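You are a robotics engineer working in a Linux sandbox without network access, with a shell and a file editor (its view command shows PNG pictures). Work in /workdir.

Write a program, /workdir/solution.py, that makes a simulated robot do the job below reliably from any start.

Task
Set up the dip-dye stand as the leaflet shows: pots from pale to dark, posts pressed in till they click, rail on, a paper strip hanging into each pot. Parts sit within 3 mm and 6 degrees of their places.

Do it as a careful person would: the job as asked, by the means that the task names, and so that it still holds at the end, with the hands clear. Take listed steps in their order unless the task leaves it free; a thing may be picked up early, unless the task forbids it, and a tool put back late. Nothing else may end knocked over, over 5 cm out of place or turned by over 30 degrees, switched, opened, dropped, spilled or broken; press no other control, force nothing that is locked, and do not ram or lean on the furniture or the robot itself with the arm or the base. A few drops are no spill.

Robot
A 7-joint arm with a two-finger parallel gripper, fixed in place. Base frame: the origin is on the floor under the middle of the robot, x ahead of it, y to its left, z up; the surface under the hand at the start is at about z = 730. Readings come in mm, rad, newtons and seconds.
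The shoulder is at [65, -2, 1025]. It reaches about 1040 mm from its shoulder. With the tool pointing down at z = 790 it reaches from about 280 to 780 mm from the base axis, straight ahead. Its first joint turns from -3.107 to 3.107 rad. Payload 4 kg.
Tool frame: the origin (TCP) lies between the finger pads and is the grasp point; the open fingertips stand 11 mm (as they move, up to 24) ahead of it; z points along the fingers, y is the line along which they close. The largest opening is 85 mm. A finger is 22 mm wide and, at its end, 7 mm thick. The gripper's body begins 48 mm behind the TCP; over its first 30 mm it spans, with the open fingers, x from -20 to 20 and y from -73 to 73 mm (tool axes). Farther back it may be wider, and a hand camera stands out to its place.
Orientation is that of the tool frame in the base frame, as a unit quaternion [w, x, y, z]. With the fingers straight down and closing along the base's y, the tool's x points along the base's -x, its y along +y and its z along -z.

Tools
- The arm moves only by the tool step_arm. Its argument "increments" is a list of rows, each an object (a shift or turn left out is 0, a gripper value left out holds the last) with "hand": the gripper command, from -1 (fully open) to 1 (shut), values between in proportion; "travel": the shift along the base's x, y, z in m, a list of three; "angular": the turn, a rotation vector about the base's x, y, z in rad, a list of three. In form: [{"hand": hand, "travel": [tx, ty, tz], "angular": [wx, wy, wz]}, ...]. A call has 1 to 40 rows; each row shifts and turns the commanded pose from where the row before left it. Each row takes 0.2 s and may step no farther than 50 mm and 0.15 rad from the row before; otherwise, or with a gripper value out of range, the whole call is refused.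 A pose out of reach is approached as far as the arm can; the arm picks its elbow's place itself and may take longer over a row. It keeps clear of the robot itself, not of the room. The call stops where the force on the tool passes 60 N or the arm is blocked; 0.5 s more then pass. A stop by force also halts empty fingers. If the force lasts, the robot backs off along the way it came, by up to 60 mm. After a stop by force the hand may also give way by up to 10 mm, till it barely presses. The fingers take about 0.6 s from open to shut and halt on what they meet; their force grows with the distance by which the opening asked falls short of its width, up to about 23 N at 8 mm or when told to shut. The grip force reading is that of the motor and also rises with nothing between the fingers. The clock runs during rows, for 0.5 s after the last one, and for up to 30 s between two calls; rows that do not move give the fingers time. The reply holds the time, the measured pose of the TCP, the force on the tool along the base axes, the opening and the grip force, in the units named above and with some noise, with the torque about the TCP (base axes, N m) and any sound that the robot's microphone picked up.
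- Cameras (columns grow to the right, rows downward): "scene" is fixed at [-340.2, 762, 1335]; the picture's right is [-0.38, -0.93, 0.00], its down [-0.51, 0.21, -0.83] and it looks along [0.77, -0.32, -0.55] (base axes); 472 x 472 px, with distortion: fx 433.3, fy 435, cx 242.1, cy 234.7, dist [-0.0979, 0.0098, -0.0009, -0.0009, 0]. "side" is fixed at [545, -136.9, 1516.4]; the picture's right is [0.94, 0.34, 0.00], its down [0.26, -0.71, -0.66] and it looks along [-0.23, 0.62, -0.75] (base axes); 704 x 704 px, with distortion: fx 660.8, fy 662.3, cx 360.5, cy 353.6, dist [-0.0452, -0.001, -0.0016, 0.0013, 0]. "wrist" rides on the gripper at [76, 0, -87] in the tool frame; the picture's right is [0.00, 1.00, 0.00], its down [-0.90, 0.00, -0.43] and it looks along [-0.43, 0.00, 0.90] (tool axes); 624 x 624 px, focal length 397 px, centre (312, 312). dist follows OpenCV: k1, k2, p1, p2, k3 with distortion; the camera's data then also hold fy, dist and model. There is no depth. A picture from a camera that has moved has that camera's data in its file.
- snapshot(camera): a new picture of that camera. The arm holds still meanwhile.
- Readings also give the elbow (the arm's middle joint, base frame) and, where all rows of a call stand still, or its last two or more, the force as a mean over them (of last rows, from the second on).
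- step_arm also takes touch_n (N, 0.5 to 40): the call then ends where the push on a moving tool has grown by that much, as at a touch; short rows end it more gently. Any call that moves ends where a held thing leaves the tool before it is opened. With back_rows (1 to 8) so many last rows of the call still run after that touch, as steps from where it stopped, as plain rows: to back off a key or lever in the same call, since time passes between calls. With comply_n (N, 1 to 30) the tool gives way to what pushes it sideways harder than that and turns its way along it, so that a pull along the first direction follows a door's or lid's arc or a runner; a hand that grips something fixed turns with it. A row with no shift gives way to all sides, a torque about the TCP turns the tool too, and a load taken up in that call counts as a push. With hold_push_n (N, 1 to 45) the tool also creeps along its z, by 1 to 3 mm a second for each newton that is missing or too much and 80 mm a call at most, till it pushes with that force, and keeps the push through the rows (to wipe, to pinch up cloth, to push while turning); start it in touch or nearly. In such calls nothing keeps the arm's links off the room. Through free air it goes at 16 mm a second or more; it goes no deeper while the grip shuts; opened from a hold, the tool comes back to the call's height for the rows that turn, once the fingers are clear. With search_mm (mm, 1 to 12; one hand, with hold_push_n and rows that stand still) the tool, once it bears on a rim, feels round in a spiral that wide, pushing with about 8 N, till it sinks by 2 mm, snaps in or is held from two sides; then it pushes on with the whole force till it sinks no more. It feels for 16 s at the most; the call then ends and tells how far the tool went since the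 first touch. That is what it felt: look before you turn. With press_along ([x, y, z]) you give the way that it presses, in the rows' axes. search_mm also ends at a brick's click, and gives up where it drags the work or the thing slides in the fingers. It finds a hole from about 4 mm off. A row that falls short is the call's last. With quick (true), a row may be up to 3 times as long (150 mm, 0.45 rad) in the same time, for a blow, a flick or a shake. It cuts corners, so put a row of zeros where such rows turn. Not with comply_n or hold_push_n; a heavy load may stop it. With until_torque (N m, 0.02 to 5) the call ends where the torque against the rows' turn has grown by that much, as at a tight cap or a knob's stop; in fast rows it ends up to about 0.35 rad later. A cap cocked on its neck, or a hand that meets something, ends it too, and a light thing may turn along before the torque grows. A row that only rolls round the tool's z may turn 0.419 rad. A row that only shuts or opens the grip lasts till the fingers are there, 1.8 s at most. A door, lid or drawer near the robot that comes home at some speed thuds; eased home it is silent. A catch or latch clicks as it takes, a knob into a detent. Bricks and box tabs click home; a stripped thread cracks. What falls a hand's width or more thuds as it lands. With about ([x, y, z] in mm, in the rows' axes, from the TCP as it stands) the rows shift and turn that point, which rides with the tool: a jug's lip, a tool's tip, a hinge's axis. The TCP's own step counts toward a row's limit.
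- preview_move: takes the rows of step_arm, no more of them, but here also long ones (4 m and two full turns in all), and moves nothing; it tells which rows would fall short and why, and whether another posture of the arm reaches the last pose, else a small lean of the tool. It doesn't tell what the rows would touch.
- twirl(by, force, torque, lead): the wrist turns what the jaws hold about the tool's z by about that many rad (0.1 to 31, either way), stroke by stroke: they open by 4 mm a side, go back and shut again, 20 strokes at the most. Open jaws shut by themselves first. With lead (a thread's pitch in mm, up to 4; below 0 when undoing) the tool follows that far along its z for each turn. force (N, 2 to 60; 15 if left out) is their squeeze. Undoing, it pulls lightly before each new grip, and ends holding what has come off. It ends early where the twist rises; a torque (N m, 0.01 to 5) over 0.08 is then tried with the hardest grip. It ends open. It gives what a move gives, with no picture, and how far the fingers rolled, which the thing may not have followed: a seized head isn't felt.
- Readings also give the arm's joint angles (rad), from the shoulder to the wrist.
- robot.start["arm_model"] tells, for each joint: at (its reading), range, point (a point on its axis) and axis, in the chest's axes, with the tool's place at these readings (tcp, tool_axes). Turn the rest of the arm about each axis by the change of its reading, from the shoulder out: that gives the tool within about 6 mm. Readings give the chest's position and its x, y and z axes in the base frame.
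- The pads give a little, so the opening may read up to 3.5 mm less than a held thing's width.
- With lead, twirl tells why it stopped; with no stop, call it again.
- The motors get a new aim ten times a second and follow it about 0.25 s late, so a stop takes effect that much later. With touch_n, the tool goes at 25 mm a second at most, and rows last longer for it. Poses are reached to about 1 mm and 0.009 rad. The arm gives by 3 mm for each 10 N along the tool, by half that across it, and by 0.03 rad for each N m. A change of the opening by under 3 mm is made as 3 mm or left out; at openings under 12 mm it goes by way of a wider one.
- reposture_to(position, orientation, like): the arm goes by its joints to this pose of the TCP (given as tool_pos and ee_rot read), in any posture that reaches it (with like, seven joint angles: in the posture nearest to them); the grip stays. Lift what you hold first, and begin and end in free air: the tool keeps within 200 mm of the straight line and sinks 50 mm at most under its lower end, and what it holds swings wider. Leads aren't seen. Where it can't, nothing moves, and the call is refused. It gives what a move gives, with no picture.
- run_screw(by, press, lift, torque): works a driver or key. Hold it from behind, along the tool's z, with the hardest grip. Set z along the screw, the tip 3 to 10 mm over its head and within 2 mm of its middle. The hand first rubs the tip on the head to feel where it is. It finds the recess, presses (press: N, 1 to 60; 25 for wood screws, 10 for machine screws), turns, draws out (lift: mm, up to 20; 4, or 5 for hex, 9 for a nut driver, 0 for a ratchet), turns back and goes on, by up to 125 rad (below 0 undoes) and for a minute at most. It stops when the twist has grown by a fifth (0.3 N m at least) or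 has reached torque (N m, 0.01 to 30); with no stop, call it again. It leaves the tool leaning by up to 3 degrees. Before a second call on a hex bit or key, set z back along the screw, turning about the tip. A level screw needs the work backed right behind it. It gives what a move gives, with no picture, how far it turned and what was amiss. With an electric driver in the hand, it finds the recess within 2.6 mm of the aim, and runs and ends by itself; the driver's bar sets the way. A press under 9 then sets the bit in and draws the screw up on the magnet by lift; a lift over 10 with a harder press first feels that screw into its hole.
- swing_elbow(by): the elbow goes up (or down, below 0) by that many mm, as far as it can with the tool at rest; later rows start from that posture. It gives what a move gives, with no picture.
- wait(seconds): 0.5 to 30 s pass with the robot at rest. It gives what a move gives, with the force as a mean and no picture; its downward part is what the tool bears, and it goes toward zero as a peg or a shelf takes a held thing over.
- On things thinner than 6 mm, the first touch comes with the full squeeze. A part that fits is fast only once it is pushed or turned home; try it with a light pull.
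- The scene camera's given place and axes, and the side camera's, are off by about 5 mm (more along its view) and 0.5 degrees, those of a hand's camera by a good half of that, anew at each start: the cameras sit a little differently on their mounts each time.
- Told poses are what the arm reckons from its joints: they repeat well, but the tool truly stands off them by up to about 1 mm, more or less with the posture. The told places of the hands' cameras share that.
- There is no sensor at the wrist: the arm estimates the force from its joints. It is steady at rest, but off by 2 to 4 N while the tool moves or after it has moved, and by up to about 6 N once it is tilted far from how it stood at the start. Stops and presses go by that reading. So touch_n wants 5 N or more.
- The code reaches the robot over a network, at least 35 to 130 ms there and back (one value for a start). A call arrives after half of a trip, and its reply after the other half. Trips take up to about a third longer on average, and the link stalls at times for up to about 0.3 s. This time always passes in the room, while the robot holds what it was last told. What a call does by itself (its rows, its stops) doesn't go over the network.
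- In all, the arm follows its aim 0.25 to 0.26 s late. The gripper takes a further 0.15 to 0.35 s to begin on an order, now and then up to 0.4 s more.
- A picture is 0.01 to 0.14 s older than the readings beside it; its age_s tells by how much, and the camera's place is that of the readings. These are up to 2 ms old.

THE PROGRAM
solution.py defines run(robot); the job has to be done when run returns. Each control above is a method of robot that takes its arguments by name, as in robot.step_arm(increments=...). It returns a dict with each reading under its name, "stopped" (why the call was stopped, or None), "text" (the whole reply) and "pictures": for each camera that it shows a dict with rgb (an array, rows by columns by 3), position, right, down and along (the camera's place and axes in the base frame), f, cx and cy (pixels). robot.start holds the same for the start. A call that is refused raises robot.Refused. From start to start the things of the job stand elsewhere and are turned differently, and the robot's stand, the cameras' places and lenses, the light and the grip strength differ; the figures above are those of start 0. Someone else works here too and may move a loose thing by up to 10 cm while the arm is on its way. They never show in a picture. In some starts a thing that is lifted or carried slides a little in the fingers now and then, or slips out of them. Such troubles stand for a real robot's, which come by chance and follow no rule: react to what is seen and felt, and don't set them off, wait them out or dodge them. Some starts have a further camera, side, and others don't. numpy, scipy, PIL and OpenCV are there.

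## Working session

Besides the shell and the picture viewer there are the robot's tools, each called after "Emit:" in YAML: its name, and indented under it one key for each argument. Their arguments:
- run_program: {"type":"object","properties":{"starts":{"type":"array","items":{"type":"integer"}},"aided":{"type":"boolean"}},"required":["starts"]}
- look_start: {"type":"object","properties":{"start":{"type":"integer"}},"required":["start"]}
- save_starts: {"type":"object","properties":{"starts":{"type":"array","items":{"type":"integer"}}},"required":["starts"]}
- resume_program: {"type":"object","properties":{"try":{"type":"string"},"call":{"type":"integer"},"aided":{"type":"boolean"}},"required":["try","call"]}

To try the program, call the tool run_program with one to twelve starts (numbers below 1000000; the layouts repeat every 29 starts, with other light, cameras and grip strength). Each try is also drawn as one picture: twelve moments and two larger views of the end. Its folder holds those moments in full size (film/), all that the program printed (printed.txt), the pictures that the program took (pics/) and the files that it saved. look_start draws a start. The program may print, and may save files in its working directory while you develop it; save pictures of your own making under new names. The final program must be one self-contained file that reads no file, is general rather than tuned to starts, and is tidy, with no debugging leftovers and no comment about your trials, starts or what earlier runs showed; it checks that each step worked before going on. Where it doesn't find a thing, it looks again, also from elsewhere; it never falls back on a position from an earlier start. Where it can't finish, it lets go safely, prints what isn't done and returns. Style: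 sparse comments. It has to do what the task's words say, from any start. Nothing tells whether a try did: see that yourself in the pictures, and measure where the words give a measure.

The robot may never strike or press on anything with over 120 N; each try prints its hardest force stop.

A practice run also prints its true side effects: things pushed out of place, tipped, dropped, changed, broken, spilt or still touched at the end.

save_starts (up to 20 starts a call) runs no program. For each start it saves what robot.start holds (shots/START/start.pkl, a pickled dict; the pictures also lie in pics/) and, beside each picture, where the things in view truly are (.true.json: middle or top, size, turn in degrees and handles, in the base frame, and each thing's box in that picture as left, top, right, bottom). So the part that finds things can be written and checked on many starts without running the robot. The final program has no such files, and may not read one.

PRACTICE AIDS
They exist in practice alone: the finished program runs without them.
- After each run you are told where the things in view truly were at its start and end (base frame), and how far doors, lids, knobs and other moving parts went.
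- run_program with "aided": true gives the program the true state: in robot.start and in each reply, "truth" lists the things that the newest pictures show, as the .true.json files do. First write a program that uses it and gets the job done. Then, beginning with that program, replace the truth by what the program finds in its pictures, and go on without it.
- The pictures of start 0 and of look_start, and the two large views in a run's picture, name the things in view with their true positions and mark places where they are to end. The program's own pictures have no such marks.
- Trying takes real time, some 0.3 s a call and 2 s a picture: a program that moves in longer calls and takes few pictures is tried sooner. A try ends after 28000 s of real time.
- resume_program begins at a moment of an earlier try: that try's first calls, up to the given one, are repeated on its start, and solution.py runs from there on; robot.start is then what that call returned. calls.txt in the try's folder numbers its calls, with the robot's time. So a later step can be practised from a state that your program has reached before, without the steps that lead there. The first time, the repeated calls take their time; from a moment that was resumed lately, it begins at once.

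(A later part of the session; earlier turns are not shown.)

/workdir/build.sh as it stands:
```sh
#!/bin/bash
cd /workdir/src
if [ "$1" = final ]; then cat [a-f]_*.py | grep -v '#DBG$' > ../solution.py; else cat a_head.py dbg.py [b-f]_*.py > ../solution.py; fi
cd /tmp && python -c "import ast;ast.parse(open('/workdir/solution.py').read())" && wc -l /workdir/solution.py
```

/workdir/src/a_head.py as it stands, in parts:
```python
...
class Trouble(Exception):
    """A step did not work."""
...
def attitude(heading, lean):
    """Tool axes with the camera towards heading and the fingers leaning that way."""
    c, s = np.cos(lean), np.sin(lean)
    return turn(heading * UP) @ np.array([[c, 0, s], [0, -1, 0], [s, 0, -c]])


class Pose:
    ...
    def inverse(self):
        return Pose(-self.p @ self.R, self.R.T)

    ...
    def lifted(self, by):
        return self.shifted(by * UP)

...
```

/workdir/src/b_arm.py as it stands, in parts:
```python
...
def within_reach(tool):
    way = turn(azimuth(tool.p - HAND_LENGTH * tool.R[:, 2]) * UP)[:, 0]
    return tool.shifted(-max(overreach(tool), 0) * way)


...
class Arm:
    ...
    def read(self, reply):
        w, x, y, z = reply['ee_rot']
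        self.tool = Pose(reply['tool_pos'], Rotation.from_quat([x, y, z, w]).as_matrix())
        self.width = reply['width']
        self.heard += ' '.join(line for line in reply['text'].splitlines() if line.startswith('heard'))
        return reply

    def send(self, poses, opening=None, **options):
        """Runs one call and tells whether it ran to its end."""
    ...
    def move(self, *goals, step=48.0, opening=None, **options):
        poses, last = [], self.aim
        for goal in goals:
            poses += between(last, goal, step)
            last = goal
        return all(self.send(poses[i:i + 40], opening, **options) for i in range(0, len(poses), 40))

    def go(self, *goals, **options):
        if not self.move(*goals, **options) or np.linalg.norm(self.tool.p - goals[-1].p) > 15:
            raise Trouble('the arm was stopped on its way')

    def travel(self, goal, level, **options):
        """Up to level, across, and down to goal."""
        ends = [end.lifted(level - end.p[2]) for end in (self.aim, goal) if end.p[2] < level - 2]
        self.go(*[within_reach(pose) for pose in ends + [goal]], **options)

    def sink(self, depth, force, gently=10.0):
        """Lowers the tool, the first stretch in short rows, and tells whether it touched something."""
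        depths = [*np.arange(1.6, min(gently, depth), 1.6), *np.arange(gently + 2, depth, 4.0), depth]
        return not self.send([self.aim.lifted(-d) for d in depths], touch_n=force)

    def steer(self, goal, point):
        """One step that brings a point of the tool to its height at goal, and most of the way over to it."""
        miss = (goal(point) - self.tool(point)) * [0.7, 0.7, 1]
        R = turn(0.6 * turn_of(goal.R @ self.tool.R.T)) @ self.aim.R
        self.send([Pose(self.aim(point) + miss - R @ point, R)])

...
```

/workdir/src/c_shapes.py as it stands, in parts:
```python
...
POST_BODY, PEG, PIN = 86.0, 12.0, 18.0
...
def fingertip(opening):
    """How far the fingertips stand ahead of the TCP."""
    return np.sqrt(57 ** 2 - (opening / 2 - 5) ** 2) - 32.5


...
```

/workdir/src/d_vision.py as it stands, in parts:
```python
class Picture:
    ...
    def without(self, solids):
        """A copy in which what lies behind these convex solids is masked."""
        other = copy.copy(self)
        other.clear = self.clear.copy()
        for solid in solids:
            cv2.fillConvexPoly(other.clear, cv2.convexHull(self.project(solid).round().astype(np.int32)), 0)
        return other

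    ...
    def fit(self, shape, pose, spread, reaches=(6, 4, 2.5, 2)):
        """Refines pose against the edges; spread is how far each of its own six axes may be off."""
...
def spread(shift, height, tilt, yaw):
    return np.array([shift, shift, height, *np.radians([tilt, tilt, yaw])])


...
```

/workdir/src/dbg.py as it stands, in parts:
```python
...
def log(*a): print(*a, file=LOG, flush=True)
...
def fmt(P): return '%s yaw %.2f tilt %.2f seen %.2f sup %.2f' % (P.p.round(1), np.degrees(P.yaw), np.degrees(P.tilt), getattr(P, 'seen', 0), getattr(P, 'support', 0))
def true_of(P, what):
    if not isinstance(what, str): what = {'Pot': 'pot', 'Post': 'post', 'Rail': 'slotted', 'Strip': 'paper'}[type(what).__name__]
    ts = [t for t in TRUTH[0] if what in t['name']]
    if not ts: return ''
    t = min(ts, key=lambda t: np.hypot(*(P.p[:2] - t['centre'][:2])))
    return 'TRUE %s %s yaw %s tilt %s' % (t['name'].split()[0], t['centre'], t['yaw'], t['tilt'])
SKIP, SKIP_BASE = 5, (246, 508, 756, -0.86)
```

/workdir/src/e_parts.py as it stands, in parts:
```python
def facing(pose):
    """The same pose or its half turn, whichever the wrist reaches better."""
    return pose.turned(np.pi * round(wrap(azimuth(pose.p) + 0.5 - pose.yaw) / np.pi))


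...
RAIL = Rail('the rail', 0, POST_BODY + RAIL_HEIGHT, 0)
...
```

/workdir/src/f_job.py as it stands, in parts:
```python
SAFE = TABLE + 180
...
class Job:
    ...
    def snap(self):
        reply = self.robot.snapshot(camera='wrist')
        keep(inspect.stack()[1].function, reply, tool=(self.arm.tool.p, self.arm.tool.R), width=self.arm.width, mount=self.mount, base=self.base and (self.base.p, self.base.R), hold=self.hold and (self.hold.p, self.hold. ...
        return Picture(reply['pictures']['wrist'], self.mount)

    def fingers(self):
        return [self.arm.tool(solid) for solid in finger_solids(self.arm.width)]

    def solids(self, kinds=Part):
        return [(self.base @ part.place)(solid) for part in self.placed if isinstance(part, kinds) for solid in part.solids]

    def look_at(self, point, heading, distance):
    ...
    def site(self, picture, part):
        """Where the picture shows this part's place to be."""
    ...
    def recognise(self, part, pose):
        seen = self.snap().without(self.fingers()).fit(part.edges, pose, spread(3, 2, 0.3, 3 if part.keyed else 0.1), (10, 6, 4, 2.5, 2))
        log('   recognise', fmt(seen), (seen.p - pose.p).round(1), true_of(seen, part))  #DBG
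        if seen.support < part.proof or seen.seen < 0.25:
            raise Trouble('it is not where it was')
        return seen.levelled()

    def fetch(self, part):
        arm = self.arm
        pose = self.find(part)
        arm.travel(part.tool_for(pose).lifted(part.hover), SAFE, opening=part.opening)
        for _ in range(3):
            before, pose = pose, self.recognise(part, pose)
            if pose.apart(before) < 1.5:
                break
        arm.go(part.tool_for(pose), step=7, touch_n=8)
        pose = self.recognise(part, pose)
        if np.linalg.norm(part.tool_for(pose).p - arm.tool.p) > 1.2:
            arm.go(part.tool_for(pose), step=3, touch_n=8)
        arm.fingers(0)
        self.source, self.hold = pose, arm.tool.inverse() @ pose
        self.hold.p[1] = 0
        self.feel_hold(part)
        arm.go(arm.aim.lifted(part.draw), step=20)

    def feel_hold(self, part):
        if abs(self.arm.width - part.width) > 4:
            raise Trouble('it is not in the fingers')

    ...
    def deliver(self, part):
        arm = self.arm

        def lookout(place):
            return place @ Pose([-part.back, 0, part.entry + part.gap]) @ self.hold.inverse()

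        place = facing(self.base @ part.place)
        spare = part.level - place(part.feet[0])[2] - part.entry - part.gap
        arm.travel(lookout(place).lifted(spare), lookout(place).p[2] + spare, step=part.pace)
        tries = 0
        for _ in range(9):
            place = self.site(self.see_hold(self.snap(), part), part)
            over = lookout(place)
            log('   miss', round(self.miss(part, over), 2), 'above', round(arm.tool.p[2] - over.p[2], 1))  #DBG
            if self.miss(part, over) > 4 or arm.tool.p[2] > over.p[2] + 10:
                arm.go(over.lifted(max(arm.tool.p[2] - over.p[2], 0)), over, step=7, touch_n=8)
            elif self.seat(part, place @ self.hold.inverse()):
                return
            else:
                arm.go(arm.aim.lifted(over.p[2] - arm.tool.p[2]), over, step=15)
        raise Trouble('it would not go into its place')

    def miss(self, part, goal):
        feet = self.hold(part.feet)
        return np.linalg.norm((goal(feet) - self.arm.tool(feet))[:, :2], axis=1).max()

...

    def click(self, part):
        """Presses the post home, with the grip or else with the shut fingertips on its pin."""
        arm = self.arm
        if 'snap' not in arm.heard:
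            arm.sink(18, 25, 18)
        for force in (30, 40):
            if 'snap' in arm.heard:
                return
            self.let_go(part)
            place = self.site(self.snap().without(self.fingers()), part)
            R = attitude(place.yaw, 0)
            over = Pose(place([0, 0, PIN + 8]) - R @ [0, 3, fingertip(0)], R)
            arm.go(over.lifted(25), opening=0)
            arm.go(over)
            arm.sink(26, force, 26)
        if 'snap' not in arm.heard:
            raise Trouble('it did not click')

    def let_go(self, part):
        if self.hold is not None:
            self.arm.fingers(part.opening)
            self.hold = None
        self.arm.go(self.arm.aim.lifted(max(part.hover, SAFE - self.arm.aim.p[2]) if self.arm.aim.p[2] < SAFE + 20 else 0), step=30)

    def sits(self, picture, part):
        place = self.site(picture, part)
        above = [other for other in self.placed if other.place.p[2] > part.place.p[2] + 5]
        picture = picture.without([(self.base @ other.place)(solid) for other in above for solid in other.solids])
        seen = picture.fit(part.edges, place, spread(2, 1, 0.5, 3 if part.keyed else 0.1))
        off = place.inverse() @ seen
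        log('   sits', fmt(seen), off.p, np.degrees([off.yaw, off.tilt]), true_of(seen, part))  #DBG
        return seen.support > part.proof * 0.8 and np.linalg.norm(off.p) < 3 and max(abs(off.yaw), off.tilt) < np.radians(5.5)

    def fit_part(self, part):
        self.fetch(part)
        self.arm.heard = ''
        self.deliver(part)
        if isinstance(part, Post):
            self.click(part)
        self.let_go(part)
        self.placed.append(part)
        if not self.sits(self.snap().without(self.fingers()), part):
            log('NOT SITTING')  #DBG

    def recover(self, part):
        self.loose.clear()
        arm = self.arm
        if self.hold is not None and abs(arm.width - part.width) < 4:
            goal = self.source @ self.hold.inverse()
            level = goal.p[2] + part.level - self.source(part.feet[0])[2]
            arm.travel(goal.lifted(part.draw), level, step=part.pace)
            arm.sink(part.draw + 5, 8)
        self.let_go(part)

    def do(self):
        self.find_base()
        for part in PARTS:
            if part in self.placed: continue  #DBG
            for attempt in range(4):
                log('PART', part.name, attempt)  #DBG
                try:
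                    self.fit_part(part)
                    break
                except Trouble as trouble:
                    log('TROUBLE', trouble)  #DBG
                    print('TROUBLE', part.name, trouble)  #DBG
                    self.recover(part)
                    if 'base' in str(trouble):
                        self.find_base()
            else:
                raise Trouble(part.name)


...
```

Emit:
resume_program:
  try: "008_start2"
  call: 124
  aided: true

```text
start 2: the program ran to its end; ended at 389 s after 143 calls; force stops 0; side effects: dip post0 is still touched; picture: runs/011_start2/film.png
truly, at the start (base frame, mm): dip stand base middle [246.0, 508.0, 743.0], turned -49.0 degrees; cream dye pot middle [116.0, 750.0, 762.0], turned -49.0 degrees; yellow dye pot middle [-49.0, 725.0, 762.0], turned -49.0 degrees; orange dye pot middle [11.0, 658.0, 762.0], turned -49.0 degrees; red dye pot middle [57.0, 818.0, 762.0], turned -49.0 degrees; brown dye pot middle [34.0, 738.0, 762.0], turned -49.0 degrees; slotted rail middle [355.0, 565.0, 736.0], turned -51.0 degrees; paper strip middle [456.0, 204.0, 796.0], turned -56.0 degrees; paper strip middle [491.0, 228.0, 796.0], turned -56.0 degrees; paper strip middle [526.0, 252.0, 796.0], turned -56.0 degrees; paper strip middle [560.0, 276.0, 796.0], turned -56.0 degrees; paper strip middle [595.0, 299.0, 796.0], turned -56.0 degrees; rail post middle [444.0, 309.0, 799.0], turned -56.0 degrees; rail post middle [502.0, 348.0, 799.0], turned -56.0 degrees; strip holder middle [500.0, 289.0, 780.0], turned -56.0 degrees
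truly, at the end (base frame, mm): dip stand base middle [246.0, 508.0, 743.0], turned -49.0 degrees; cream dye pot middle [173.0, 593.0, 774.0], turned 6.0 degrees; yellow dye pot middle [209.0, 551.0, 774.0], turned 14.0 degrees; orange dye pot middle [245.0, 508.0, 774.0], turned -12.0 degrees; red dye pot middle [282.0, 466.0, 774.0], turned -8.0 degrees; brown dye pot middle [318.0, 424.0, 774.0], turned -10.0 degrees; slotted rail middle [355.0, 565.0, 736.0], turned -51.0 degrees; paper strip middle [456.0, 204.0, 796.0], turned -56.0 degrees; paper strip middle [491.0, 228.0, 796.0], turned -56.0 degrees; paper strip middle [526.0, 252.0, 796.0], turned -56.0 degrees; paper strip middle [560.0, 276.0, 796.0], turned -56.0 degrees; paper strip middle [595.0, 299.0, 796.0], turned -56.0 degrees; rail post middle [129.0, 619.0, 829.0], turned -50.0 degrees; rail post middle [502.0, 348.0, 799.0], turned -56.0 degrees; dye tray middle [34.0, 738.0, 736.0], turned -49.0 degrees; dip stand leaflet middle [448.0, 725.0, 863.0], turned -54.0 degrees
```

```bash
cd /workdir; grep -E "EXP|held|search_mm|touch_n': 25" runs/011_start2/log.txt | sed 's/ q \[.*\] t / t /; s/ to \[.* F / F /; s/yaw.*sup/sup/'| cut -c1-230
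```

```text
   held [128.2 619.  965.4] sup 0.77 [ 0.05 -0.25  0.43] [ 0.58 -0.22  0.  ] TRUE rail [128.0, 620.0, 926.0] yaw -49.0 tilt 1
   held [128.9 619.8 867.4] sup 0.83 [ 0.3  -0.57  0.13] [-0.09  0.2   0.  ] TRUE rail [129.0, 620.0, 828.0] yaw -49.0 tilt 0
  send 17 {'touch_n': 25} None F [0.8, -1.2, 0.6] w 18.0 t 210.7 
EXP wiggle (0.5, 0.9) touch [0.8  0.16 9.75] after [0.53 0.21 6.06] hit True
   held [127.5 620.9 868.2] sup 0.80 [ 0.49  0.67 -0.14] [-0.29  0.8  -0.  ] TRUE rail [127.0, 621.0, 829.0] yaw -49.0 tilt 1
  send 3 {'hold_push_n': 10, 'search_mm': 2, 'press_along': [0, 0, -1]} None F [0.3, -1.0, 2.2] w 18.0 t 219.9 the tool went since the first touch: [1.2, -1.6, -10.0] | stopped in row 3: it sank and bears again, or is held from tw
EXP search (0.5, 0.9) touch [0.43 0.87 9.78] after [ 0.17 -0.21 -0.21] hit True
   held [127.4 620.9 867.6] sup 0.86 [0.1  0.7  0.26] [-0.23  0.53  0.  ] TRUE rail [127.0, 621.0, 828.0] yaw -49.0 tilt 0
  send 17 {'touch_n': 25} None F [1.6, -1.9, 1.1] w 18.0 t 229.0 
EXP wiggle2 (0.5, 0.9) touch [ 0.04  1.59 10.24] after [0.45 0.75 5.54] hit True
   held [129.  620.5 868.2] sup 0.87 [ 0.03 -0.45  0.26] [-0.26  0.77 -0.  ] TRUE rail [129.0, 620.0, 829.0] yaw -49.0 tilt 1
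  send 17 {'touch_n': 25} None F [-2.1, -0.8, 0.6] w 18.0 t 237.5 
EXP wiggle (0, -1.6) touch [ 0.32 -1.19 10.15] after [-0.7  -1.31  5.35] hit True
   held [127.5 619.5 868.2] sup 0.82 [ 0.5   0.16 -0.07] [ 0.84 -0.12  0.  ] TRUE rail [128.0, 620.0, 829.0] yaw -49.0 tilt 1
  send 3 {'hold_push_n': 10, 'search_mm': 2, 'press_along': [0, 0, -1]} None F [3.2, -1.0, 9.6] w 18.0 t 259.8 the tool went since the first touch: [-0.9, 0.1, -1.7]
EXP search (0, -1.6) touch [ 0.03 -2.05 11.07] after [ 0.4  -1.57  9.5 ] hit True
   held [126.5 619.8 868.4] sup 0.87 [-0.23  0.51  2.49] [-0.44  0.06 -0.  ] TRUE rail [127.0, 620.0, 829.0] yaw -49.0 tilt 1
  send 17 {'touch_n': 25} None F [-1.7, 0.4, -0.1] w 18.0 t 268.4 
EXP wiggle2 (0, -1.6) touch [-0.61 -1.51 11.52] after [-1.36 -0.39  7.23] hit True
   held [127.1 619.  867.4] sup 0.83 [-0.8  -0.63 -0.91] [ 0.44 -0.79 -0.  ] TRUE rail [128.0, 620.0, 828.0] yaw -49.0 tilt 1
  send 17 {'touch_n': 25} None F [0.0, -1.2, 1.2] w 18.0 t 277.1 
EXP wiggle (-0.5, 1.5) touch [-0.98  2.2  10.69] after [-0.57  1.45  6.39] hit True
   held [127.5 620.2 867.8] sup 0.91 [-0.11  0.26 -0.46] [-0.83 -0.38  0.  ] TRUE rail [129.0, 620.0, 829.0] yaw -49.0 tilt 1
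  send 3 {'hold_push_n': 10, 'search_mm': 2, 'press_along': [0, 0, -1]} None F [-0.1, -1.3, 1.3] w 18.0 t 285.7 the tool went since the first touch: [1.1, -0.7, -9.3] | stopped in row 3: it sank and bears again, or is held from tw
EXP search (-0.5, 1.5) touch [0.38 0.44 9.07] after [ 0.47 -0.38 -0.43] hit True
   held [128.4 620.5 868.2] sup 0.87 [ 0.44 -0.43  0.24] [ 0.39  0.47 -0.  ] TRUE rail [128.0, 621.0, 829.0] yaw -49.0 tilt 1
  send 17 {'touch_n': 25} None F [0.6, -0.8, 1.5] w 18.0 t 295.0 
EXP wiggle2 (-0.5, 1.5) touch [-0.59  1.57 10.02] after [0.37 0.9  5.62] hit True
   held [128.3 620.9 868.2] sup 0.83 [0.06 0.48 0.57] [-0.25  0.4   0.  ] TRUE rail [129.0, 621.0, 829.0] yaw -49.0 tilt 0
  send 17 {'touch_n': 25} None F [1.6, -1.3, 7.1] w 18.0 t 303.9 
EXP wiggle (0.8, 0.3) touch [ 1.9   0.59 10.89] after [ 2.13  0.6  10.79] hit True
   held [127.9 619.3 868. ] sup 0.87 [ 0.02 -0.   -0.53] [0.15 0.02 0.  ] TRUE rail [128.0, 619.0, 829.0] yaw -49.0 tilt 0
  send 3 {'hold_push_n': 10, 'search_mm': 2, 'press_along': [0, 0, -1]} None F [0.0, -1.7, 2.6] w 18.0 t 311.9 the tool went since the first touch: [-0.6, 0.9, -9.6] | stopped in row 3: it sank and bears again, or is held from two
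EXP search (0.8, 0.3) touch [-0.13  0.07  9.06] after [ 0.28  0.43 -0.14] hit True
   held [128.7 620.5 867.6] sup 0.90 [ 0.34 -0.09  0.61] [ 0.17  0.66 -0.  ] TRUE rail [129.0, 621.0, 828.0] yaw -49.0 tilt 1
  send 17 {'touch_n': 25} None F [0.6, -1.2, 2.3] w 18.0 t 321.0 
EXP wiggle2 (0.8, 0.3) touch [0.42 0.59 9.09] after [1.2  0.47 5.09] hit True
   held [128.9 621.  869.2] sup 0.83 [0.58 0.1  0.19] [ 0.14  1.09 -0.  ] TRUE rail [129.0, 621.0, 830.0] yaw -49.0 tilt 1
  send 17 {'touch_n': 25} None F [0.4, -0.2, 0.7] w 18.0 t 329.9 
EXP wiggle (0, 0.7) touch [-0.04  0.83  9.48] after [-0.32  0.66  5.68] hit True
   held [128.5 620.4 867.8] sup 0.88 [ 0.24 -0.41 -0.13] [-0.26  0.29 -0.  ] TRUE rail [129.0, 620.0, 828.0] yaw -49.0 tilt 1
  send 3 {'hold_push_n': 10, 'search_mm': 2, 'press_along': [0, 0, -1]} None F [0.1, -0.8, 0.7] w 18.0 t 337.9 the tool went since the first touch: [-0.3, 0.5, -9.6] | stopped in row 3: it sank and bears again, or is held from two
EXP search (0, 0.7) touch [ 0.08 -0.21  9.36] after [0.19 0.93 0.36] hit True
   held [128.9 620.8 866.8] sup 0.87 [ 0.25  0.36 -0.08] [0.07 0.81 0.  ] TRUE rail [129.0, 621.0, 828.0] yaw -50.0 tilt 1
  send 17 {'touch_n': 25} None F [-1.0, 0.2, -0.4] w 18.0 t 346.8 
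EXP wiggle2 (0, 0.7) touch [0.02 0.56 9.18] after [0.32 0.13 5.48] hit True
   held [128.8 620.2 869.2] sup 0.88 [ 0.36 -0.15  0.31] [ 0.34  0.58 -0.  ] TRUE rail [129.0, 620.0, 830.0] yaw -50.0 tilt 0
  send 17 {'touch_n': 25} None F [-2.4, 0.9, 1.1] w 18.0 t 355.4 
EXP wiggle (0.5, -1.3) touch [ 0.85 -0.71 10.61] after [0.26 0.15 6.21] hit True
   held [129.3 619.4 867.3] sup 0.70 [ 0.87 -0.95 -0.73] [-0.06  0.62 -0.  ] TRUE rail [130.0, 619.0, 828.0] yaw -49.0 tilt 1
EXP search (0.5, -1.3) touch [ 0.14 -1.13  3.22] after [ 0.14 -1.13  3.22] hit False
   held [127.6 619.5 868.4] sup 0.86 [-0.03  0.49  0.49] [ 0.17  0.02 -0.  ] TRUE rail [128.0, 620.0, 829.0] yaw -50.0 tilt 0
  send 17 {'touch_n': 25} None F [-2.7, -1.7, 7.5] w 18.0 t 370.7 
EXP wiggle2 (0.5, -1.3) touch [ 0.48 -0.32 10.14] after [0.49 0.03 9.84] hit True
   held [129.1 618.8 868.6] sup 0.88 [-0.09 -0.25  0.23] [-0.09  0.04 -0.  ] TRUE rail [129.0, 619.0, 829.0] yaw -50.0 tilt 0
EXP wiggle (0, 2.0) touch [-0.28  0.43  3.4 ] after [-0.28  0.43  3.4 ] hit False
   held [129.  619.2 867.9] sup 0.89 [-0.4   0.43 -0.16] [-0.1  -0.04 -0.  ] TRUE rail [129.0, 619.0, 828.0] yaw -50.0 tilt 0
EXP search (0, 2.0) touch [ 0.   -0.23  3.37] after [ 0.   -0.23  3.37] hit False
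   held [129.2 619.6 868.4] sup 0.85 [0.41 0.08 0.02] [-0.11  0.13 -0.  ] TRUE rail [130.0, 620.0, 829.0] yaw -50.0 tilt 0
EXP wiggle2 (0, 2.0) touch [-0.09  0.68  3.99] after [-0.09  0.68  3.99] hit False
   held [128.8 618.7 868.5] sup 0.88 [-0.32  0.4   0.54] [-0.13  0.05 -0.  ] TRUE rail [129.0, 619.0, 829.0] yaw -50.0 tilt 0
```

```bash
cd /workdir; python - <<'E'
s=open('src/b_arm.py').read()
i=s.index('    def go'); j=s.index('    def travel')
s=s[:i]+'''    def go(self, *goals, **options):
        for way in (goals, goals[-1:]):
            if not self.move(*way, **options):
                raise Trouble('the arm was stopped on its way')
            if np.linalg.norm(self.tool.p - goals[-1].p) < 3:
                return
        if np.linalg.norm(self.tool.p - goals[-1].p) > 10:
            raise Trouble('the arm fell short')

'''+s[j:]
s=s.replace('''    def steer(''','''    def grope(self):
        """Feels round for the hole on whose rim the held part bears."""
        self.send([self.aim] * 3, hold_push_n=10, search_mm=2.5, press_along=[0, 0, -1])

    def steer(''')
open('src/b_arm.py','w').write(s)
s=open('src/f_job.py').read()
s=s.replace('''        self.feel_hold(part)
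        log('   short',''','''        if 4 < arm.tool.p[2] - goal.p[2] < part.entry + 3 and not isinstance(part, Strip):
            log('   caught', round(arm.tool.p[2] - goal.p[2], 1), 'miss', round(self.miss(part, goal), 2))  #DBG
            arm.grope()
        self.feel_hold(part)
        log('   short',''')
s=s.replace("        tries = 0\n","")
s=s.replace('''        self.arm.go(self.arm.aim.lifted(max(part.hover, SAFE - self.arm.aim.p[2]) if self.arm.aim.p[2] < SAFE + 20 else 0), step=30)
''','''        rise = max(part.hover if self.arm.aim.p[2] < SAFE else 0, SAFE - self.arm.aim.p[2])
        self.arm.go(within_reach(self.arm.aim.lifted(rise)), step=35)
''')
open('src/f_job.py','w').write(s)
E
./build.sh
```

```text
921 /workdir/solution.py
```

Emit:
resume_program:
  try: "008_start2"
  call: 124
  aided: true

```text
start 2: the program ran to its end; ended at 410 s after 146 calls; force stops 0; side effects: none; picture: runs/012_start2/film.png
truly, at the start (base frame, mm): dip stand base middle [246.0, 508.0, 743.0], turned -49.0 degrees; cream dye pot middle [116.0, 750.0, 762.0], turned -49.0 degrees; yellow dye pot middle [-49.0, 725.0, 762.0], turned -49.0 degrees; orange dye pot middle [11.0, 658.0, 762.0], turned -49.0 degrees; red dye pot middle [57.0, 818.0, 762.0], turned -49.0 degrees; brown dye pot middle [34.0, 738.0, 762.0], turned -49.0 degrees; slotted rail middle [355.0, 565.0, 736.0], turned -51.0 degrees; paper strip middle [456.0, 204.0, 796.0], turned -56.0 degrees; paper strip middle [491.0, 228.0, 796.0], turned -56.0 degrees; paper strip middle [526.0, 252.0, 796.0], turned -56.0 degrees; paper strip middle [560.0, 276.0, 796.0], turned -56.0 degrees; paper strip middle [595.0, 299.0, 796.0], turned -56.0 degrees; rail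 post middle [444.0, 309.0, 799.0], turned -56.0 degrees; rail post middle [502.0, 348.0, 799.0], turned -56.0 degrees; strip holder middle [500.0, 289.0, 780.0], turned -56.0 degrees
truly, at the end (base frame, mm): dip stand base middle [246.0, 508.0, 743.0], turned -49.0 degrees; cream dye pot middle [173.0, 593.0, 774.0], turned 6.0 degrees; yellow dye pot middle [209.0, 551.0, 774.0], turned 14.0 degrees; orange dye pot middle [245.0, 508.0, 774.0], turned -12.0 degrees; red dye pot middle [282.0, 466.0, 774.0], turned -8.0 degrees; brown dye pot middle [318.0, 424.0, 774.0], turned -10.0 degrees; slotted rail middle [245.0, 509.0, 847.0], turned -49.0 degrees; paper strip middle [172.0, 594.0, 819.0], turned -49.0 degrees; paper strip middle [209.0, 552.0, 819.0], turned -49.0 degrees; paper strip middle [246.0, 509.0, 819.0], turned -49.0 degrees; paper strip middle [282.0, 466.0, 819.0], turned -50.0 degrees; paper strip middle [318.0, 424.0, 819.0], turned -50.0 degrees; rail post middle [140.0, 631.0, 802.0], turned -50.0 degrees; rail post middle [351.0, 385.0, 802.0], turned -49.0 degrees; strip holder middle [500.0, 289.0, 780.0], turned -55.0 degrees; dip stand leaflet middle [448.0, 725.0, 863.0], turned -54.0 degrees
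```

```bash
cd /workdir; grep -E "PART|TROUBLE|NOT|held|slid|short|caught|sits|snap|   rail|recognise \[|in holder|miss" runs/012_start2/log.txt | sed 's/ q \[.*\] t / t /; s/ to \[.* F / F /; s/np.float64//g'| cut -c1-190
```

```text
PART the post at the pale end 0
   in holder [(0.98), (0.95)]
   recognise [444.1 308.5 838.3] yaw 34.40 tilt 0.02 seen 1.00 sup 0.88 [-0.4 -0.1 -0.5] TRUE rail [444.0, 309.0, 799.0] yaw -56.0 tilt 0
   recognise [443.8 308.2 838.5] yaw 34.40 tilt 0.06 seen 1.00 sup 0.90 [-0.3 -0.3  0.2] TRUE rail [444.0, 309.0, 799.0] yaw -56.0 tilt 0
   held [129.4 619.4 965.1] yaw 40.63 tilt 0.74 seen 1.00 sup 0.76 [-0.02 -0.49  0.66] [-0.08 -0.23  0.  ] TRUE rail [130.0, 620.0, 926.0] yaw -49.0 tilt 0
   miss 2.89 above 96.9
   held [129.2 620.8 867.7] yaw 40.69 tilt 0.40 seen 1.00 sup 0.84 [ 0.57  0.41 -0.22] [-0.07  0.28  0.  ] TRUE rail [130.0, 621.0, 828.0] yaw -49.0 tilt 0
   miss 1.73 above -0.5
   caught 9.6 miss 0.44
  send 3 {'hold_push_n': 10, 'search_mm': 2.5, 'press_along': [0, 0, -1]} None F [-1.1, 0.3, 2.1] w 18.0 t 211.4 the tool went since the first touch: [0.4, 0.2, -9.8] | stopped in row 3: it 
   short -0.1 miss 0.44
  send 12 {'touch_n': 25} None F [1.4, -4.6, 17.7] w 18.0 t 214.4 heard: snap
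   sits [139.8 630.7 842. ] yaw 40.81 tilt 0.10 seen 1.00 sup 0.89 [-0.27  0.19 -0.19] [-0.   0.1] TRUE rail [140.0, 631.0, 802.0] yaw -50.0 tilt 0
PART the post at the dark end 0
   recognise [502.  347.2 838.4] yaw 34.40 tilt 0.03 seen 1.00 sup 0.86 [-0.2 -1.1 -0.4] TRUE rail [502.0, 348.0, 799.0] yaw -55.0 tilt 0
   recognise [502.  347.2 838.4] yaw 34.40 tilt 0.05 seen 1.00 sup 0.96 [-0.  0.  0.] TRUE rail [502.0, 348.0, 799.0] yaw -55.0 tilt 0
   held [339.4 374.9 966.1] yaw 40.53 tilt 0.94 seen 1.00 sup 0.71 [ 0.1  -0.17  0.48] [-0.1  -0.95  0.  ] TRUE rail [339.0, 375.0, 927.0] yaw -49.0 tilt 0
   slid [339.  374.6 965.6] yaw 40.53 tilt 0.35 seen 1.00 sup 0.89 [-0.35 -0.13 -0.04] [ 0.04 -0.29 -0.  ]
   miss 0.8 above 97.4
   held [339.7 374.6 868.5] yaw 40.97 tilt 0.49 seen 1.00 sup 0.89 [0.41 0.11 0.78] [0.06 0.31 0.  ] TRUE rail [340.0, 375.0, 829.0] yaw -49.0 tilt 1
   miss 0.89 above 0.5
   caught 9.6 miss 0.58
  send 3 {'hold_push_n': 10, 'search_mm': 2.5, 'press_along': [0, 0, -1]} None F [-0.4, -0.6, 2.8] w 18.0 t 246.0 the tool went since the first touch: [-0.4, -0.1, -9.6] | stopped in row 3: 
   short -0.1 miss 0.26
  send 12 {'touch_n': 25} None F [0.4, -2.3, 15.5] w 18.0 t 249.0 heard: snap
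   sits [351.3 385.4 842. ] yaw 40.80 tilt 0.02 seen 1.00 sup 0.86 [-0.21  0.11 -0.14] [0.   0.02] TRUE rail [351.0, 385.0, 802.0] yaw -49.0 tilt 0
PART the rail 0
   rails [((0.64), '[355.5 565.6 742. ] yaw 129.50 tilt 0.00 seen 0.91 sup 1.00'), ((0.51), '[319.9 608.7 741.9] yaw 129.48 tilt 0.00 seen 1.00 sup 0.73'), ((0.5), '[391.3 522.2 741.9] yaw 1
   recognise [354.8 564.9 741.4] yaw 129.47 tilt 0.07 seen 0.81 sup 0.96 [-0.7 -0.7 -0.6] TRUE slotted [355.0, 565.0, 736.0] yaw -51.0 tilt 0
   recognise [355.3 564.5 741.6] yaw 129.53 tilt 0.08 seen 0.49 sup 0.95 [ 0.5 -0.4  0.2] TRUE slotted [355.0, 565.0, 736.0] yaw -51.0 tilt 0
   held [245.9 507.5 884.7] yaw 130.56 tilt 0.53 seen 0.59 sup 0.80 [-0.21  0.4  -1.35] [0.08 0.5  0.06] TRUE slotted [245.0, 508.0, 880.0] yaw -50.0 tilt 0
   miss 1.37 above -1.3
   short 2.2 miss 0.41
   sits [244.9 508.6 853.2] yaw 130.51 tilt 0.13 seen 0.82 sup 0.83 [ 0.32 -0.1  -1.05] [-0.33  0.13] TRUE slotted [245.0, 509.0, 847.0] yaw -49.0 tilt 0
PART strip 1 0
   in holder [(0.87), (0.76), (0.87), (0.98), (0.83)]
   recognise [457.4 203.6 849.9] yaw 34.24 tilt 0.00 seen 1.00 sup 0.89 [-0.  -0.1 -0. ] TRUE paper [457.0, 203.0, 796.0] yaw -55.0 tilt 0
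   recognise [456.8 203.3 849.5] yaw 34.67 tilt 0.04 seen 1.00 sup 0.83 [-0.6 -0.2 -0.5] TRUE paper [457.0, 203.0, 796.0] yaw -55.0 tilt 0
   held [172.3 594.6 991.4] yaw 40.65 tilt 0.35 seen 1.00 sup 0.87 [0.46 0.18 1.27] [ 0.21 -0.13  0.  ] TRUE paper [172.0, 595.0, 937.0] yaw -49.0 tilt 0
   rail [245.3 508.9 854. ] yaw -49.39 tilt 0.00 seen 0.66 sup 0.69 TRUE slotted [245.0, 509.0, 847.0] yaw -49.0 tilt 0
   miss 1.23 above 1.3
   short 0.2 miss 1.16
   rail [245.6 508.4 853.7] yaw -49.12 tilt 0.00 seen 0.41 sup 0.74 TRUE slotted [245.0, 509.0, 847.0] yaw -49.0 tilt 0
   sits [172.5 593.2 873.8] yaw 40.54 tilt 0.07 seen 1.00 sup 0.77 [ 0.21 -0.03  0.15] [-0.34  0.07] TRUE paper [172.0, 594.0, 819.0] yaw -49.0 tilt 0
PART strip 2 0
   recognise [491.1 227.4 847.8] yaw 34.43 tilt 0.01 seen 1.00 sup 0.98 [-1.  -0.2 -2.1] TRUE paper [491.0, 228.0, 796.0] yaw -56.0 tilt 0
   recognise [491.2 227.2 848.8] yaw 34.51 tilt 0.02 seen 1.00 sup 0.87 [ 0.1 -0.2  1. ] TRUE paper [491.0, 228.0, 796.0] yaw -56.0 tilt 0
   held [209.7 550.9 991.3] yaw 40.99 tilt 0.43 seen 1.00 sup 0.96 [0.25 0.2  2.32] [ 0.29 -0.39  0.03] TRUE paper [210.0, 551.0, 936.0] yaw -49.0 tilt 0
   rail [245.4 508.7 853.9] yaw -49.45 tilt 0.01 seen 0.73 sup 0.68 TRUE slotted [245.0, 509.0, 847.0] yaw -49.0 tilt 0
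   miss 1.56 above 1.4
   short 0.6 miss 1.28
   rail [245.7 508.3 853.6] yaw -49.44 tilt 0.01 seen 0.49 sup 0.85 TRUE slotted [245.0, 509.0, 847.0] yaw -49.0 tilt 0
   sits [209.4 552.  874. ] yaw 40.87 tilt 0.14 seen 1.00 sup 1.00 [0.87 0.8  0.34] [0.31 0.14] TRUE paper [209.0, 552.0, 819.0] yaw -49.0 tilt 0
PART strip 3 0
   recognise [525.5 251.  847.8] yaw 34.31 tilt 0.01 seen 1.00 sup 0.94 [-1.1 -0.4 -2.2] TRUE paper [526.0, 251.0, 796.0] yaw -55.0 tilt 0
   recognise [525.6 251.2 848.5] yaw 34.70 tilt 0.02 seen 1.00 sup 0.87 [0.1 0.2 0.8] TRUE paper [526.0, 251.0, 796.0] yaw -55.0 tilt 0
   held [245.3 507.5 991. ] yaw 41.15 tilt 0.55 seen 1.00 sup 0.98 [-0.51  0.03  1.04] [-0.01 -0.64 -0.01] TRUE paper [246.0, 508.0, 937.0] yaw -49.0 tilt 0
   rail [245.4 508.6 853.5] yaw -49.47 tilt 0.00 seen 0.77 sup 0.69 TRUE slotted [245.0, 509.0, 847.0] yaw -49.0 tilt 0
   miss 0.92 above 1.4
   short -0.8 miss 0.48
   rail [245.  508.5 853.6] yaw -49.20 tilt 0.00 seen 0.41 sup 0.87 TRUE slotted [245.0, 509.0, 847.0] yaw -49.0 tilt 0
   sits [246.  508.6 873.9] yaw 40.48 tilt 0.06 seen 1.00 sup 0.87 [ 0.87 -0.6   0.25] [-0.32  0.06] TRUE paper [246.0, 509.0, 819.0] yaw -49.0 tilt 0
PART strip 4 0
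   recognise [560.4 275.3 849.2] yaw 34.90 tilt 0.01 seen 1.00 sup 0.98 [-0.6 -0.1 -0.8] TRUE paper [560.0, 275.0, 796.0] yaw -55.0 tilt 0
   recognise [560.4 275.2 849.8] yaw 34.53 tilt 0.00 seen 1.00 sup 0.83 [-0.  -0.1  0.6] TRUE paper [560.0, 275.0, 796.0] yaw -55.0 tilt 0
   held [282.7 466.8 990.7] yaw 40.61 tilt 0.10 seen 1.00 sup 0.87 [ 0.47 -0.16  0.63] [ 0.04 -0.09 -0.02] TRUE paper [282.0, 467.0, 936.0] yaw -50.0 tilt 0
   rail [245.4 508.6 854. ] yaw -49.42 tilt 0.00 seen 0.48 sup 0.67 TRUE slotted [245.0, 509.0, 847.0] yaw -49.0 tilt 0
   miss 1.35 above 0.7
   short -0.9 miss 1.04
   rail [244.6 508.4 853.8] yaw -49.10 tilt 0.01 seen 0.34 sup 0.86 TRUE slotted [245.0, 509.0, 847.0] yaw -49.0 tilt 0
   sits [282.2 466.5 874.2] yaw 40.38 tilt 0.05 seen 1.00 sup 0.87 [ 1.   -0.29  0.38] [-0.52  0.05] TRUE paper [282.0, 466.0, 819.0] yaw -50.0 tilt 0
PART strip 5 0
   recognise [594.8 298.8 848.6] yaw 34.67 tilt 0.02 seen 1.00 sup 0.89 [-0.8 -0.3 -1.4] TRUE paper [595.0, 299.0, 796.0] yaw -55.0 tilt 0
   recognise [594.7 299.3 850. ] yaw 34.70 tilt 0.04 seen 1.00 sup 0.81 [-0.1  0.5  1.4] TRUE paper [595.0, 299.0, 796.0] yaw -55.0 tilt 0
   held [318.6 423.3 990.5] yaw 40.64 tilt 0.38 seen 1.00 sup 0.87 [ 0.66 -0.1   0.55] [-0.14 -0.05 -0.02] TRUE paper [318.0, 423.0, 936.0] yaw -49.0 tilt 0
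   rail [245.6 508.8 854.1] yaw -49.41 tilt 0.00 seen 0.37 sup 0.70 TRUE slotted [245.0, 509.0, 847.0] yaw -49.0 tilt 0
   miss 1.16 above 0.4
   short -0.3 miss 0.81
   rail [244.7 508.4 853.9] yaw -49.15 tilt 0.00 seen 0.21 sup 0.69 TRUE slotted [245.0, 509.0, 847.0] yaw -49.0 tilt 0
   sits [318.5 423.9 874.1] yaw 40.65 tilt 0.11 seen 1.00 sup 1.00 [ 0.57 -0.1   0.2 ] [-0.21  0.11] TRUE paper [318.0, 424.0, 819.0] yaw -50.0 tilt 0
```

```bash
cd /workdir; python - <<'E'
s=open('src/f_job.py').read()
i=s.index('    def click'); j=s.index('    def let_go')
s=s[:i]+'''    def press_home(self, part):
        """Presses a post that has not clicked yet with the shut fingertips on its pin."""
        arm = self.arm
        for force in (30, 40):
            if 'snap' in arm.heard:
                return
            place = self.site(self.look(part), part)
            R = attitude(place.yaw, 0)
            over = Pose(place([0, 0, PIN + 8]) - R @ [0, 3, fingertip(0)], R)
            arm.travel(over.lifted(25), SAFE, opening=0)
            arm.go(over)
            arm.sink(35, force, 35)
            self.let_go(part)
        if 'snap' not in arm.heard:
            raise Trouble('it did not click')

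'''+s[j:]
i=s.index('    def sits'); j=s.index('    def recover')
s=s[:i]+'''    def sits(self, picture, part):
        place = self.site(picture.without([(self.base @ part.place)(solid) for solid in part.solids[:not isinstance(part, Strip) or None]]), part)
        seen = picture.fit(part.edges, place, spread(2, 1, 0.5, 3 if part.keyed else 0.1))
        off = place.inverse() @ seen
        log('   sits', fmt(seen), off.p, np.degrees([off.yaw, off.tilt]), true_of(seen, part))  #DBG
        return seen.support > part.proof * 0.9 and np.linalg.norm(off.p) < 3 and max(abs(off.yaw), off.tilt) < np.radians(5.5)

    def look(self, part):
        place = facing(self.base @ part.place)
        return self.look_at(place.p, place.yaw, 330 if part is RAIL else 220)

    def install(self, part, again):
        if not (again and self.sits(self.look(part), part)):
            self.fetch(part)
            self.arm.heard = ''
            self.deliver(part)
            if isinstance(part, Post) and 'snap' not in self.arm.heard:
                self.arm.sink(18, 25, 18)
            self.let_go(part)
            if not self.sits(self.snap().without(self.fingers()), part):
                raise Trouble('it does not sit in its place')
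        if isinstance(part, Post):
            self.press_home(part)
        self.placed.append(part)

'''+s[j:]
s=s.replace("part.solids[:not isinstance(part, Strip) or None]","part.solids")
s=s.replace("self.fit_part(part)","self.install(part, attempt > 0)")
s=s.replace('''                    self.recover(part)
''','''                    self.recover(part)
                    if 'not found' in str(trouble): raise  #DBG
''')
s=s.replace("spread(3, 2, 0.3, 3 if part.keyed else 0.1), (10, 6, 4, 2.5, 2))","spread(3, 3, 0.3, 3 if part.keyed else 0.1), (10, 6, 4, 2.5, 2))")
open('src/f_job.py','w').write(s)
s=open('src/dbg.py').read()
s=s.replace("SKIP, SKIP_BASE = 5,","SKIP, SKIP_BASE = 0,")
open('src/dbg.py','w').write(s)
E
cat > summ.sh <<'E'
#!/bin/bash
# usage: summ.sh RUNDIR pattern
grep -E "${2:-PART|TROUBLE|slid|caught|heard|stopped in}" $1/log.txt | sed 's/ q \[.*\] t / t /; s/ err \[.* F / F /; s/np.float64//g'| cut -c1-${3:-200}
E
chmod +x summ.sh; ./build.sh
```

```text
925 /workdir/solution.py
```

Emit:
run_program:
  starts: [3,4,5,6]
  aided: true

```text
start 3: the program ran to its end; ended at 375 s after 230 calls; force stops 0; side effects: none; picture: runs/013_start3/film.png
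truly, at the start (base frame, mm): dip stand base middle [255.0, 476.0, 743.0], turned -52.0 degrees; cream dye pot middle [151.0, 776.0, 762.0], turned -49.0 degrees; yellow dye pot middle [-14.0, 753.0, 762.0], turned -49.0 degrees; orange dye pot middle [45.0, 684.0, 762.0], turned -49.0 degrees; red dye pot middle [92.0, 844.0, 762.0], turned -49.0 degrees; brown dye pot middle [69.0, 764.0, 762.0], turned -49.0 degrees; slotted rail middle [337.0, 587.0, 736.0], turned -56.0 degrees; paper strip middle [467.0, 206.0, 796.0], turned -45.0 degrees; paper strip middle [497.0, 235.0, 796.0], turned -45.0 degrees; paper strip middle [527.0, 265.0, 796.0], turned -45.0 degrees; paper strip middle [556.0, 295.0, 796.0], turned -45.0 degrees; paper strip middle [586.0, 325.0, 796.0], turned -45.0 degrees; rail post middle [436.0, 306.0, 799.0], turned -45.0 degrees; rail post middle [486.0, 356.0, 799.0], turned -45.0 degrees; dye tray middle [69.0, 764.0, 736.0], turned -49.0 degrees
truly, at the end (base frame, mm): dip stand base middle [255.0, 476.0, 743.0], turned -52.0 degrees; cream dye pot middle [186.0, 564.0, 774.0], turned 6.0 degrees; yellow dye pot middle [220.0, 520.0, 774.0], turned 4.0 degrees; orange dye pot middle [255.0, 477.0, 774.0], turned -12.0 degrees; red dye pot middle [290.0, 432.0, 774.0], turned -8.0 degrees; brown dye pot middle [326.0, 388.0, 774.0], turned -10.0 degrees; slotted rail middle [255.0, 476.0, 847.0], turned -52.0 degrees; paper strip middle [186.0, 565.0, 819.0], turned -51.0 degrees; paper strip middle [220.0, 521.0, 819.0], turned -50.0 degrees; paper strip middle [256.0, 477.0, 819.0], turned -52.0 degrees; paper strip middle [289.0, 433.0, 819.0], turned -52.0 degrees; paper strip middle [324.0, 390.0, 819.0], turned -53.0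 degrees; rail post middle [155.0, 603.0, 802.0], turned -51.0 degrees; rail post middle [356.0, 349.0, 802.0], turned -51.0 degrees; strip holder middle [494.0, 297.0, 780.0], turned -45.0 degrees; dip stand leaflet middle [455.0, 731.0, 863.0], turned -42.0 degrees

start 4: the program ran to its end; ended at 385 s after 233 calls; force stops 0; side effects: none; picture: runs/013_start4/film.png
truly, at the start (base frame, mm): dip stand base middle [344.0, 406.0, 743.0], turned -50.0 degrees; cream dye pot middle [211.0, 681.0, 762.0], turned -38.0 degrees; yellow dye pot middle [54.0, 628.0, 762.0], turned -38.0 degrees; orange dye pot middle [124.0, 572.0, 762.0], turned -38.0 degrees; red dye pot middle [141.0, 737.0, 762.0], turned -38.0 degrees; brown dye pot middle [133.0, 655.0, 762.0], turned -38.0 degrees; slotted rail middle [416.0, 490.0, 736.0], turned -42.0 degrees; paper strip middle [538.0, 135.0, 796.0], turned -45.0 degrees; paper strip middle [568.0, 165.0, 796.0], turned -45.0 degrees; paper strip middle [598.0, 194.0, 796.0], turned -45.0 degrees; paper strip middle [627.0, 224.0, 796.0], turned -45.0 degrees; paper strip middle [657.0, 254.0, 796.0], turned -45.0 degrees; rail post middle [507.0, 235.0, 799.0], turned -45.0 degrees; rail post middle [556.0, 285.0, 799.0], turned -45.0 degrees; strip holder middle [566.0, 226.0, 780.0], turned -45.0 degrees
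truly, at the end (base frame, mm): dip stand base middle [344.0, 406.0, 743.0], turned -50.0 degrees; cream dye pot middle [272.0, 492.0, 774.0], turned 13.0 degrees; yellow dye pot middle [308.0, 450.0, 774.0], turned 11.0 degrees; orange dye pot middle [344.0, 407.0, 774.0], turned 8.0 degrees; red dye pot middle [381.0, 364.0, 774.0], turned 8.0 degrees; brown dye pot middle [417.0, 320.0, 774.0], turned 8.0 degrees; slotted rail middle [344.0, 407.0, 847.0], turned -50.0 degrees; paper strip middle [273.0, 492.0, 819.0], turned -50.0 degrees; paper strip middle [309.0, 449.0, 819.0], turned -50.0 degrees; paper strip middle [346.0, 407.0, 819.0], turned -50.0 degrees; paper strip middle [381.0, 363.0, 819.0], turned -49.0 degrees; paper strip middle [416.0, 320.0, 819.0], turned -50.0 degrees; rail post middle [240.0, 531.0, 802.0], turned -50.0 degrees; rail post middle [448.0, 282.0, 802.0], turned -50.0 degrees; strip holder middle [566.0, 226.0, 780.0], turned -45.0 degrees; dip stand leaflet middle [549.0, 662.0, 863.0], turned -59.0 degrees

start 5: the program ran to its end; ended at 385 s after 238 calls; force stops 0; side effects: none; picture: runs/013_start5/film.png
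truly, at the start (base frame, mm): dip stand base middle [310.0, 512.0, 743.0], turned -37.0 degrees; cream dye pot middle [157.0, 777.0, 762.0], turned -52.0 degrees; yellow dye pot middle [-9.0, 761.0, 762.0], turned -52.0 degrees; orange dye pot middle [47.0, 690.0, 762.0], turned -52.0 degrees; red dye pot middle [101.0, 847.0, 762.0], turned -52.0 degrees; brown dye pot middle [74.0, 769.0, 762.0], turned -52.0 degrees; slotted rail middle [383.0, 609.0, 736.0], turned -39.0 degrees; paper strip middle [503.0, 241.0, 796.0], turned -45.0 degrees; paper strip middle [532.0, 271.0, 796.0], turned -45.0 degrees; paper strip middle [562.0, 301.0, 796.0], turned -45.0 degrees; paper strip middle [592.0, 330.0, 796.0], turned -45.0 degrees; paper strip middle [622.0, 360.0, 796.0], turned -45.0 degrees; rail post middle [472.0, 342.0, 799.0], turned -45.0 degrees; rail post middle [521.0, 391.0, 799.0], turned -45.0 degrees; dye tray middle [74.0, 769.0, 736.0], turned -52.0 degrees
truly, at the end (base frame, mm): dip stand base middle [310.0, 512.0, 743.0], turned -37.0 degrees; cream dye pot middle [221.0, 580.0, 774.0], turned 17.0 degrees; yellow dye pot middle [265.0, 546.0, 774.0], turned 16.0 degrees; orange dye pot middle [310.0, 512.0, 774.0], turned 4.0 degrees; red dye pot middle [355.0, 479.0, 774.0], turned 8.0 degrees; brown dye pot middle [401.0, 445.0, 774.0], turned 3.0 degrees; slotted rail middle [310.0, 513.0, 847.0], turned -37.0 degrees; paper strip middle [221.0, 580.0, 819.0], turned -37.0 degrees; paper strip middle [265.0, 547.0, 819.0], turned -37.0 degrees; paper strip middle [310.0, 514.0, 819.0], turned -36.0 degrees; paper strip middle [356.0, 481.0, 819.0], turned -37.0 degrees; paper strip middle [400.0, 447.0, 819.0], turned -36.0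 degrees; rail post middle [180.0, 609.0, 802.0], turned -37.0 degrees; rail post middle [440.0, 415.0, 802.0], turned -37.0 degrees; strip holder middle [530.0, 332.0, 780.0], turned -45.0 degrees; dip stand leaflet middle [496.0, 766.0, 863.0], turned -48.0 degrees

start 6: the program ran to its end; ended at 389 s after 228 calls; force stops 0; side effects: none; picture: runs/013_start6/film.png
truly, at the start (base frame, mm): dip stand base middle [334.0, 405.0, 743.0], turned -29.0 degrees; cream dye pot middle [196.0, 673.0, 762.0], turned -48.0 degrees; yellow dye pot middle [32.0, 647.0, 762.0], turned -48.0 degrees; orange dye pot middle [92.0, 580.0, 762.0], turned -48.0 degrees; red dye pot middle [136.0, 740.0, 762.0], turned -48.0 degrees; brown dye pot middle [114.0, 660.0, 762.0], turned -48.0 degrees; slotted rail middle [432.0, 502.0, 736.0], turned -43.0 degrees; paper strip middle [535.0, 130.0, 796.0], turned -50.0 degrees; paper strip middle [567.0, 157.0, 796.0], turned -50.0 degrees; paper strip middle [599.0, 185.0, 796.0], turned -50.0 degrees; paper strip middle [631.0, 212.0, 796.0], turned -50.0 degrees; paper strip middle [663.0, 239.0, 796.0], turned -50.0 degrees; rail post middle [512.0, 233.0, 799.0], turned -50.0 degrees; rail post middle [565.0, 278.0, 799.0], turned -50.0 degrees; strip holder middle [570.0, 219.0, 780.0], turned -50.0 degrees; dip stand leaflet middle [540.0, 651.0, 863.0], turned -47.0 degrees
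truly, at the end (base frame, mm): dip stand base middle [334.0, 405.0, 743.0], turned -29.0 degrees; cream dye pot middle [236.0, 459.0, 774.0], turned 24.0 degrees; yellow dye pot middle [285.0, 431.0, 774.0], turned 26.0 degrees; orange dye pot middle [335.0, 405.0, 774.0], turned 16.0 degrees; red dye pot middle [383.0, 377.0, 774.0], turned 19.0 degrees; brown dye pot middle [433.0, 351.0, 774.0], turned 18.0 degrees; slotted rail middle [334.0, 405.0, 847.0], turned -29.0 degrees; paper strip middle [237.0, 459.0, 819.0], turned -30.0 degrees; paper strip middle [286.0, 432.0, 819.0], turned -29.0 degrees; paper strip middle [334.0, 405.0, 819.0], turned -30.0 degrees; paper strip middle [384.0, 377.0, 819.0], turned -29.0 degrees; paper strip middle [432.0, 351.0, 819.0], turned -29.0 degrees; rail post middle [192.0, 483.0, 802.0], turned -29.0 degrees; rail post middle [476.0, 327.0, 802.0], turned -12.0 degrees; strip holder middle [570.0, 218.0, 780.0], turned -50.0 degrees; dip stand leaflet middle [540.0, 651.0, 863.0], turned -47.0 degrees
```

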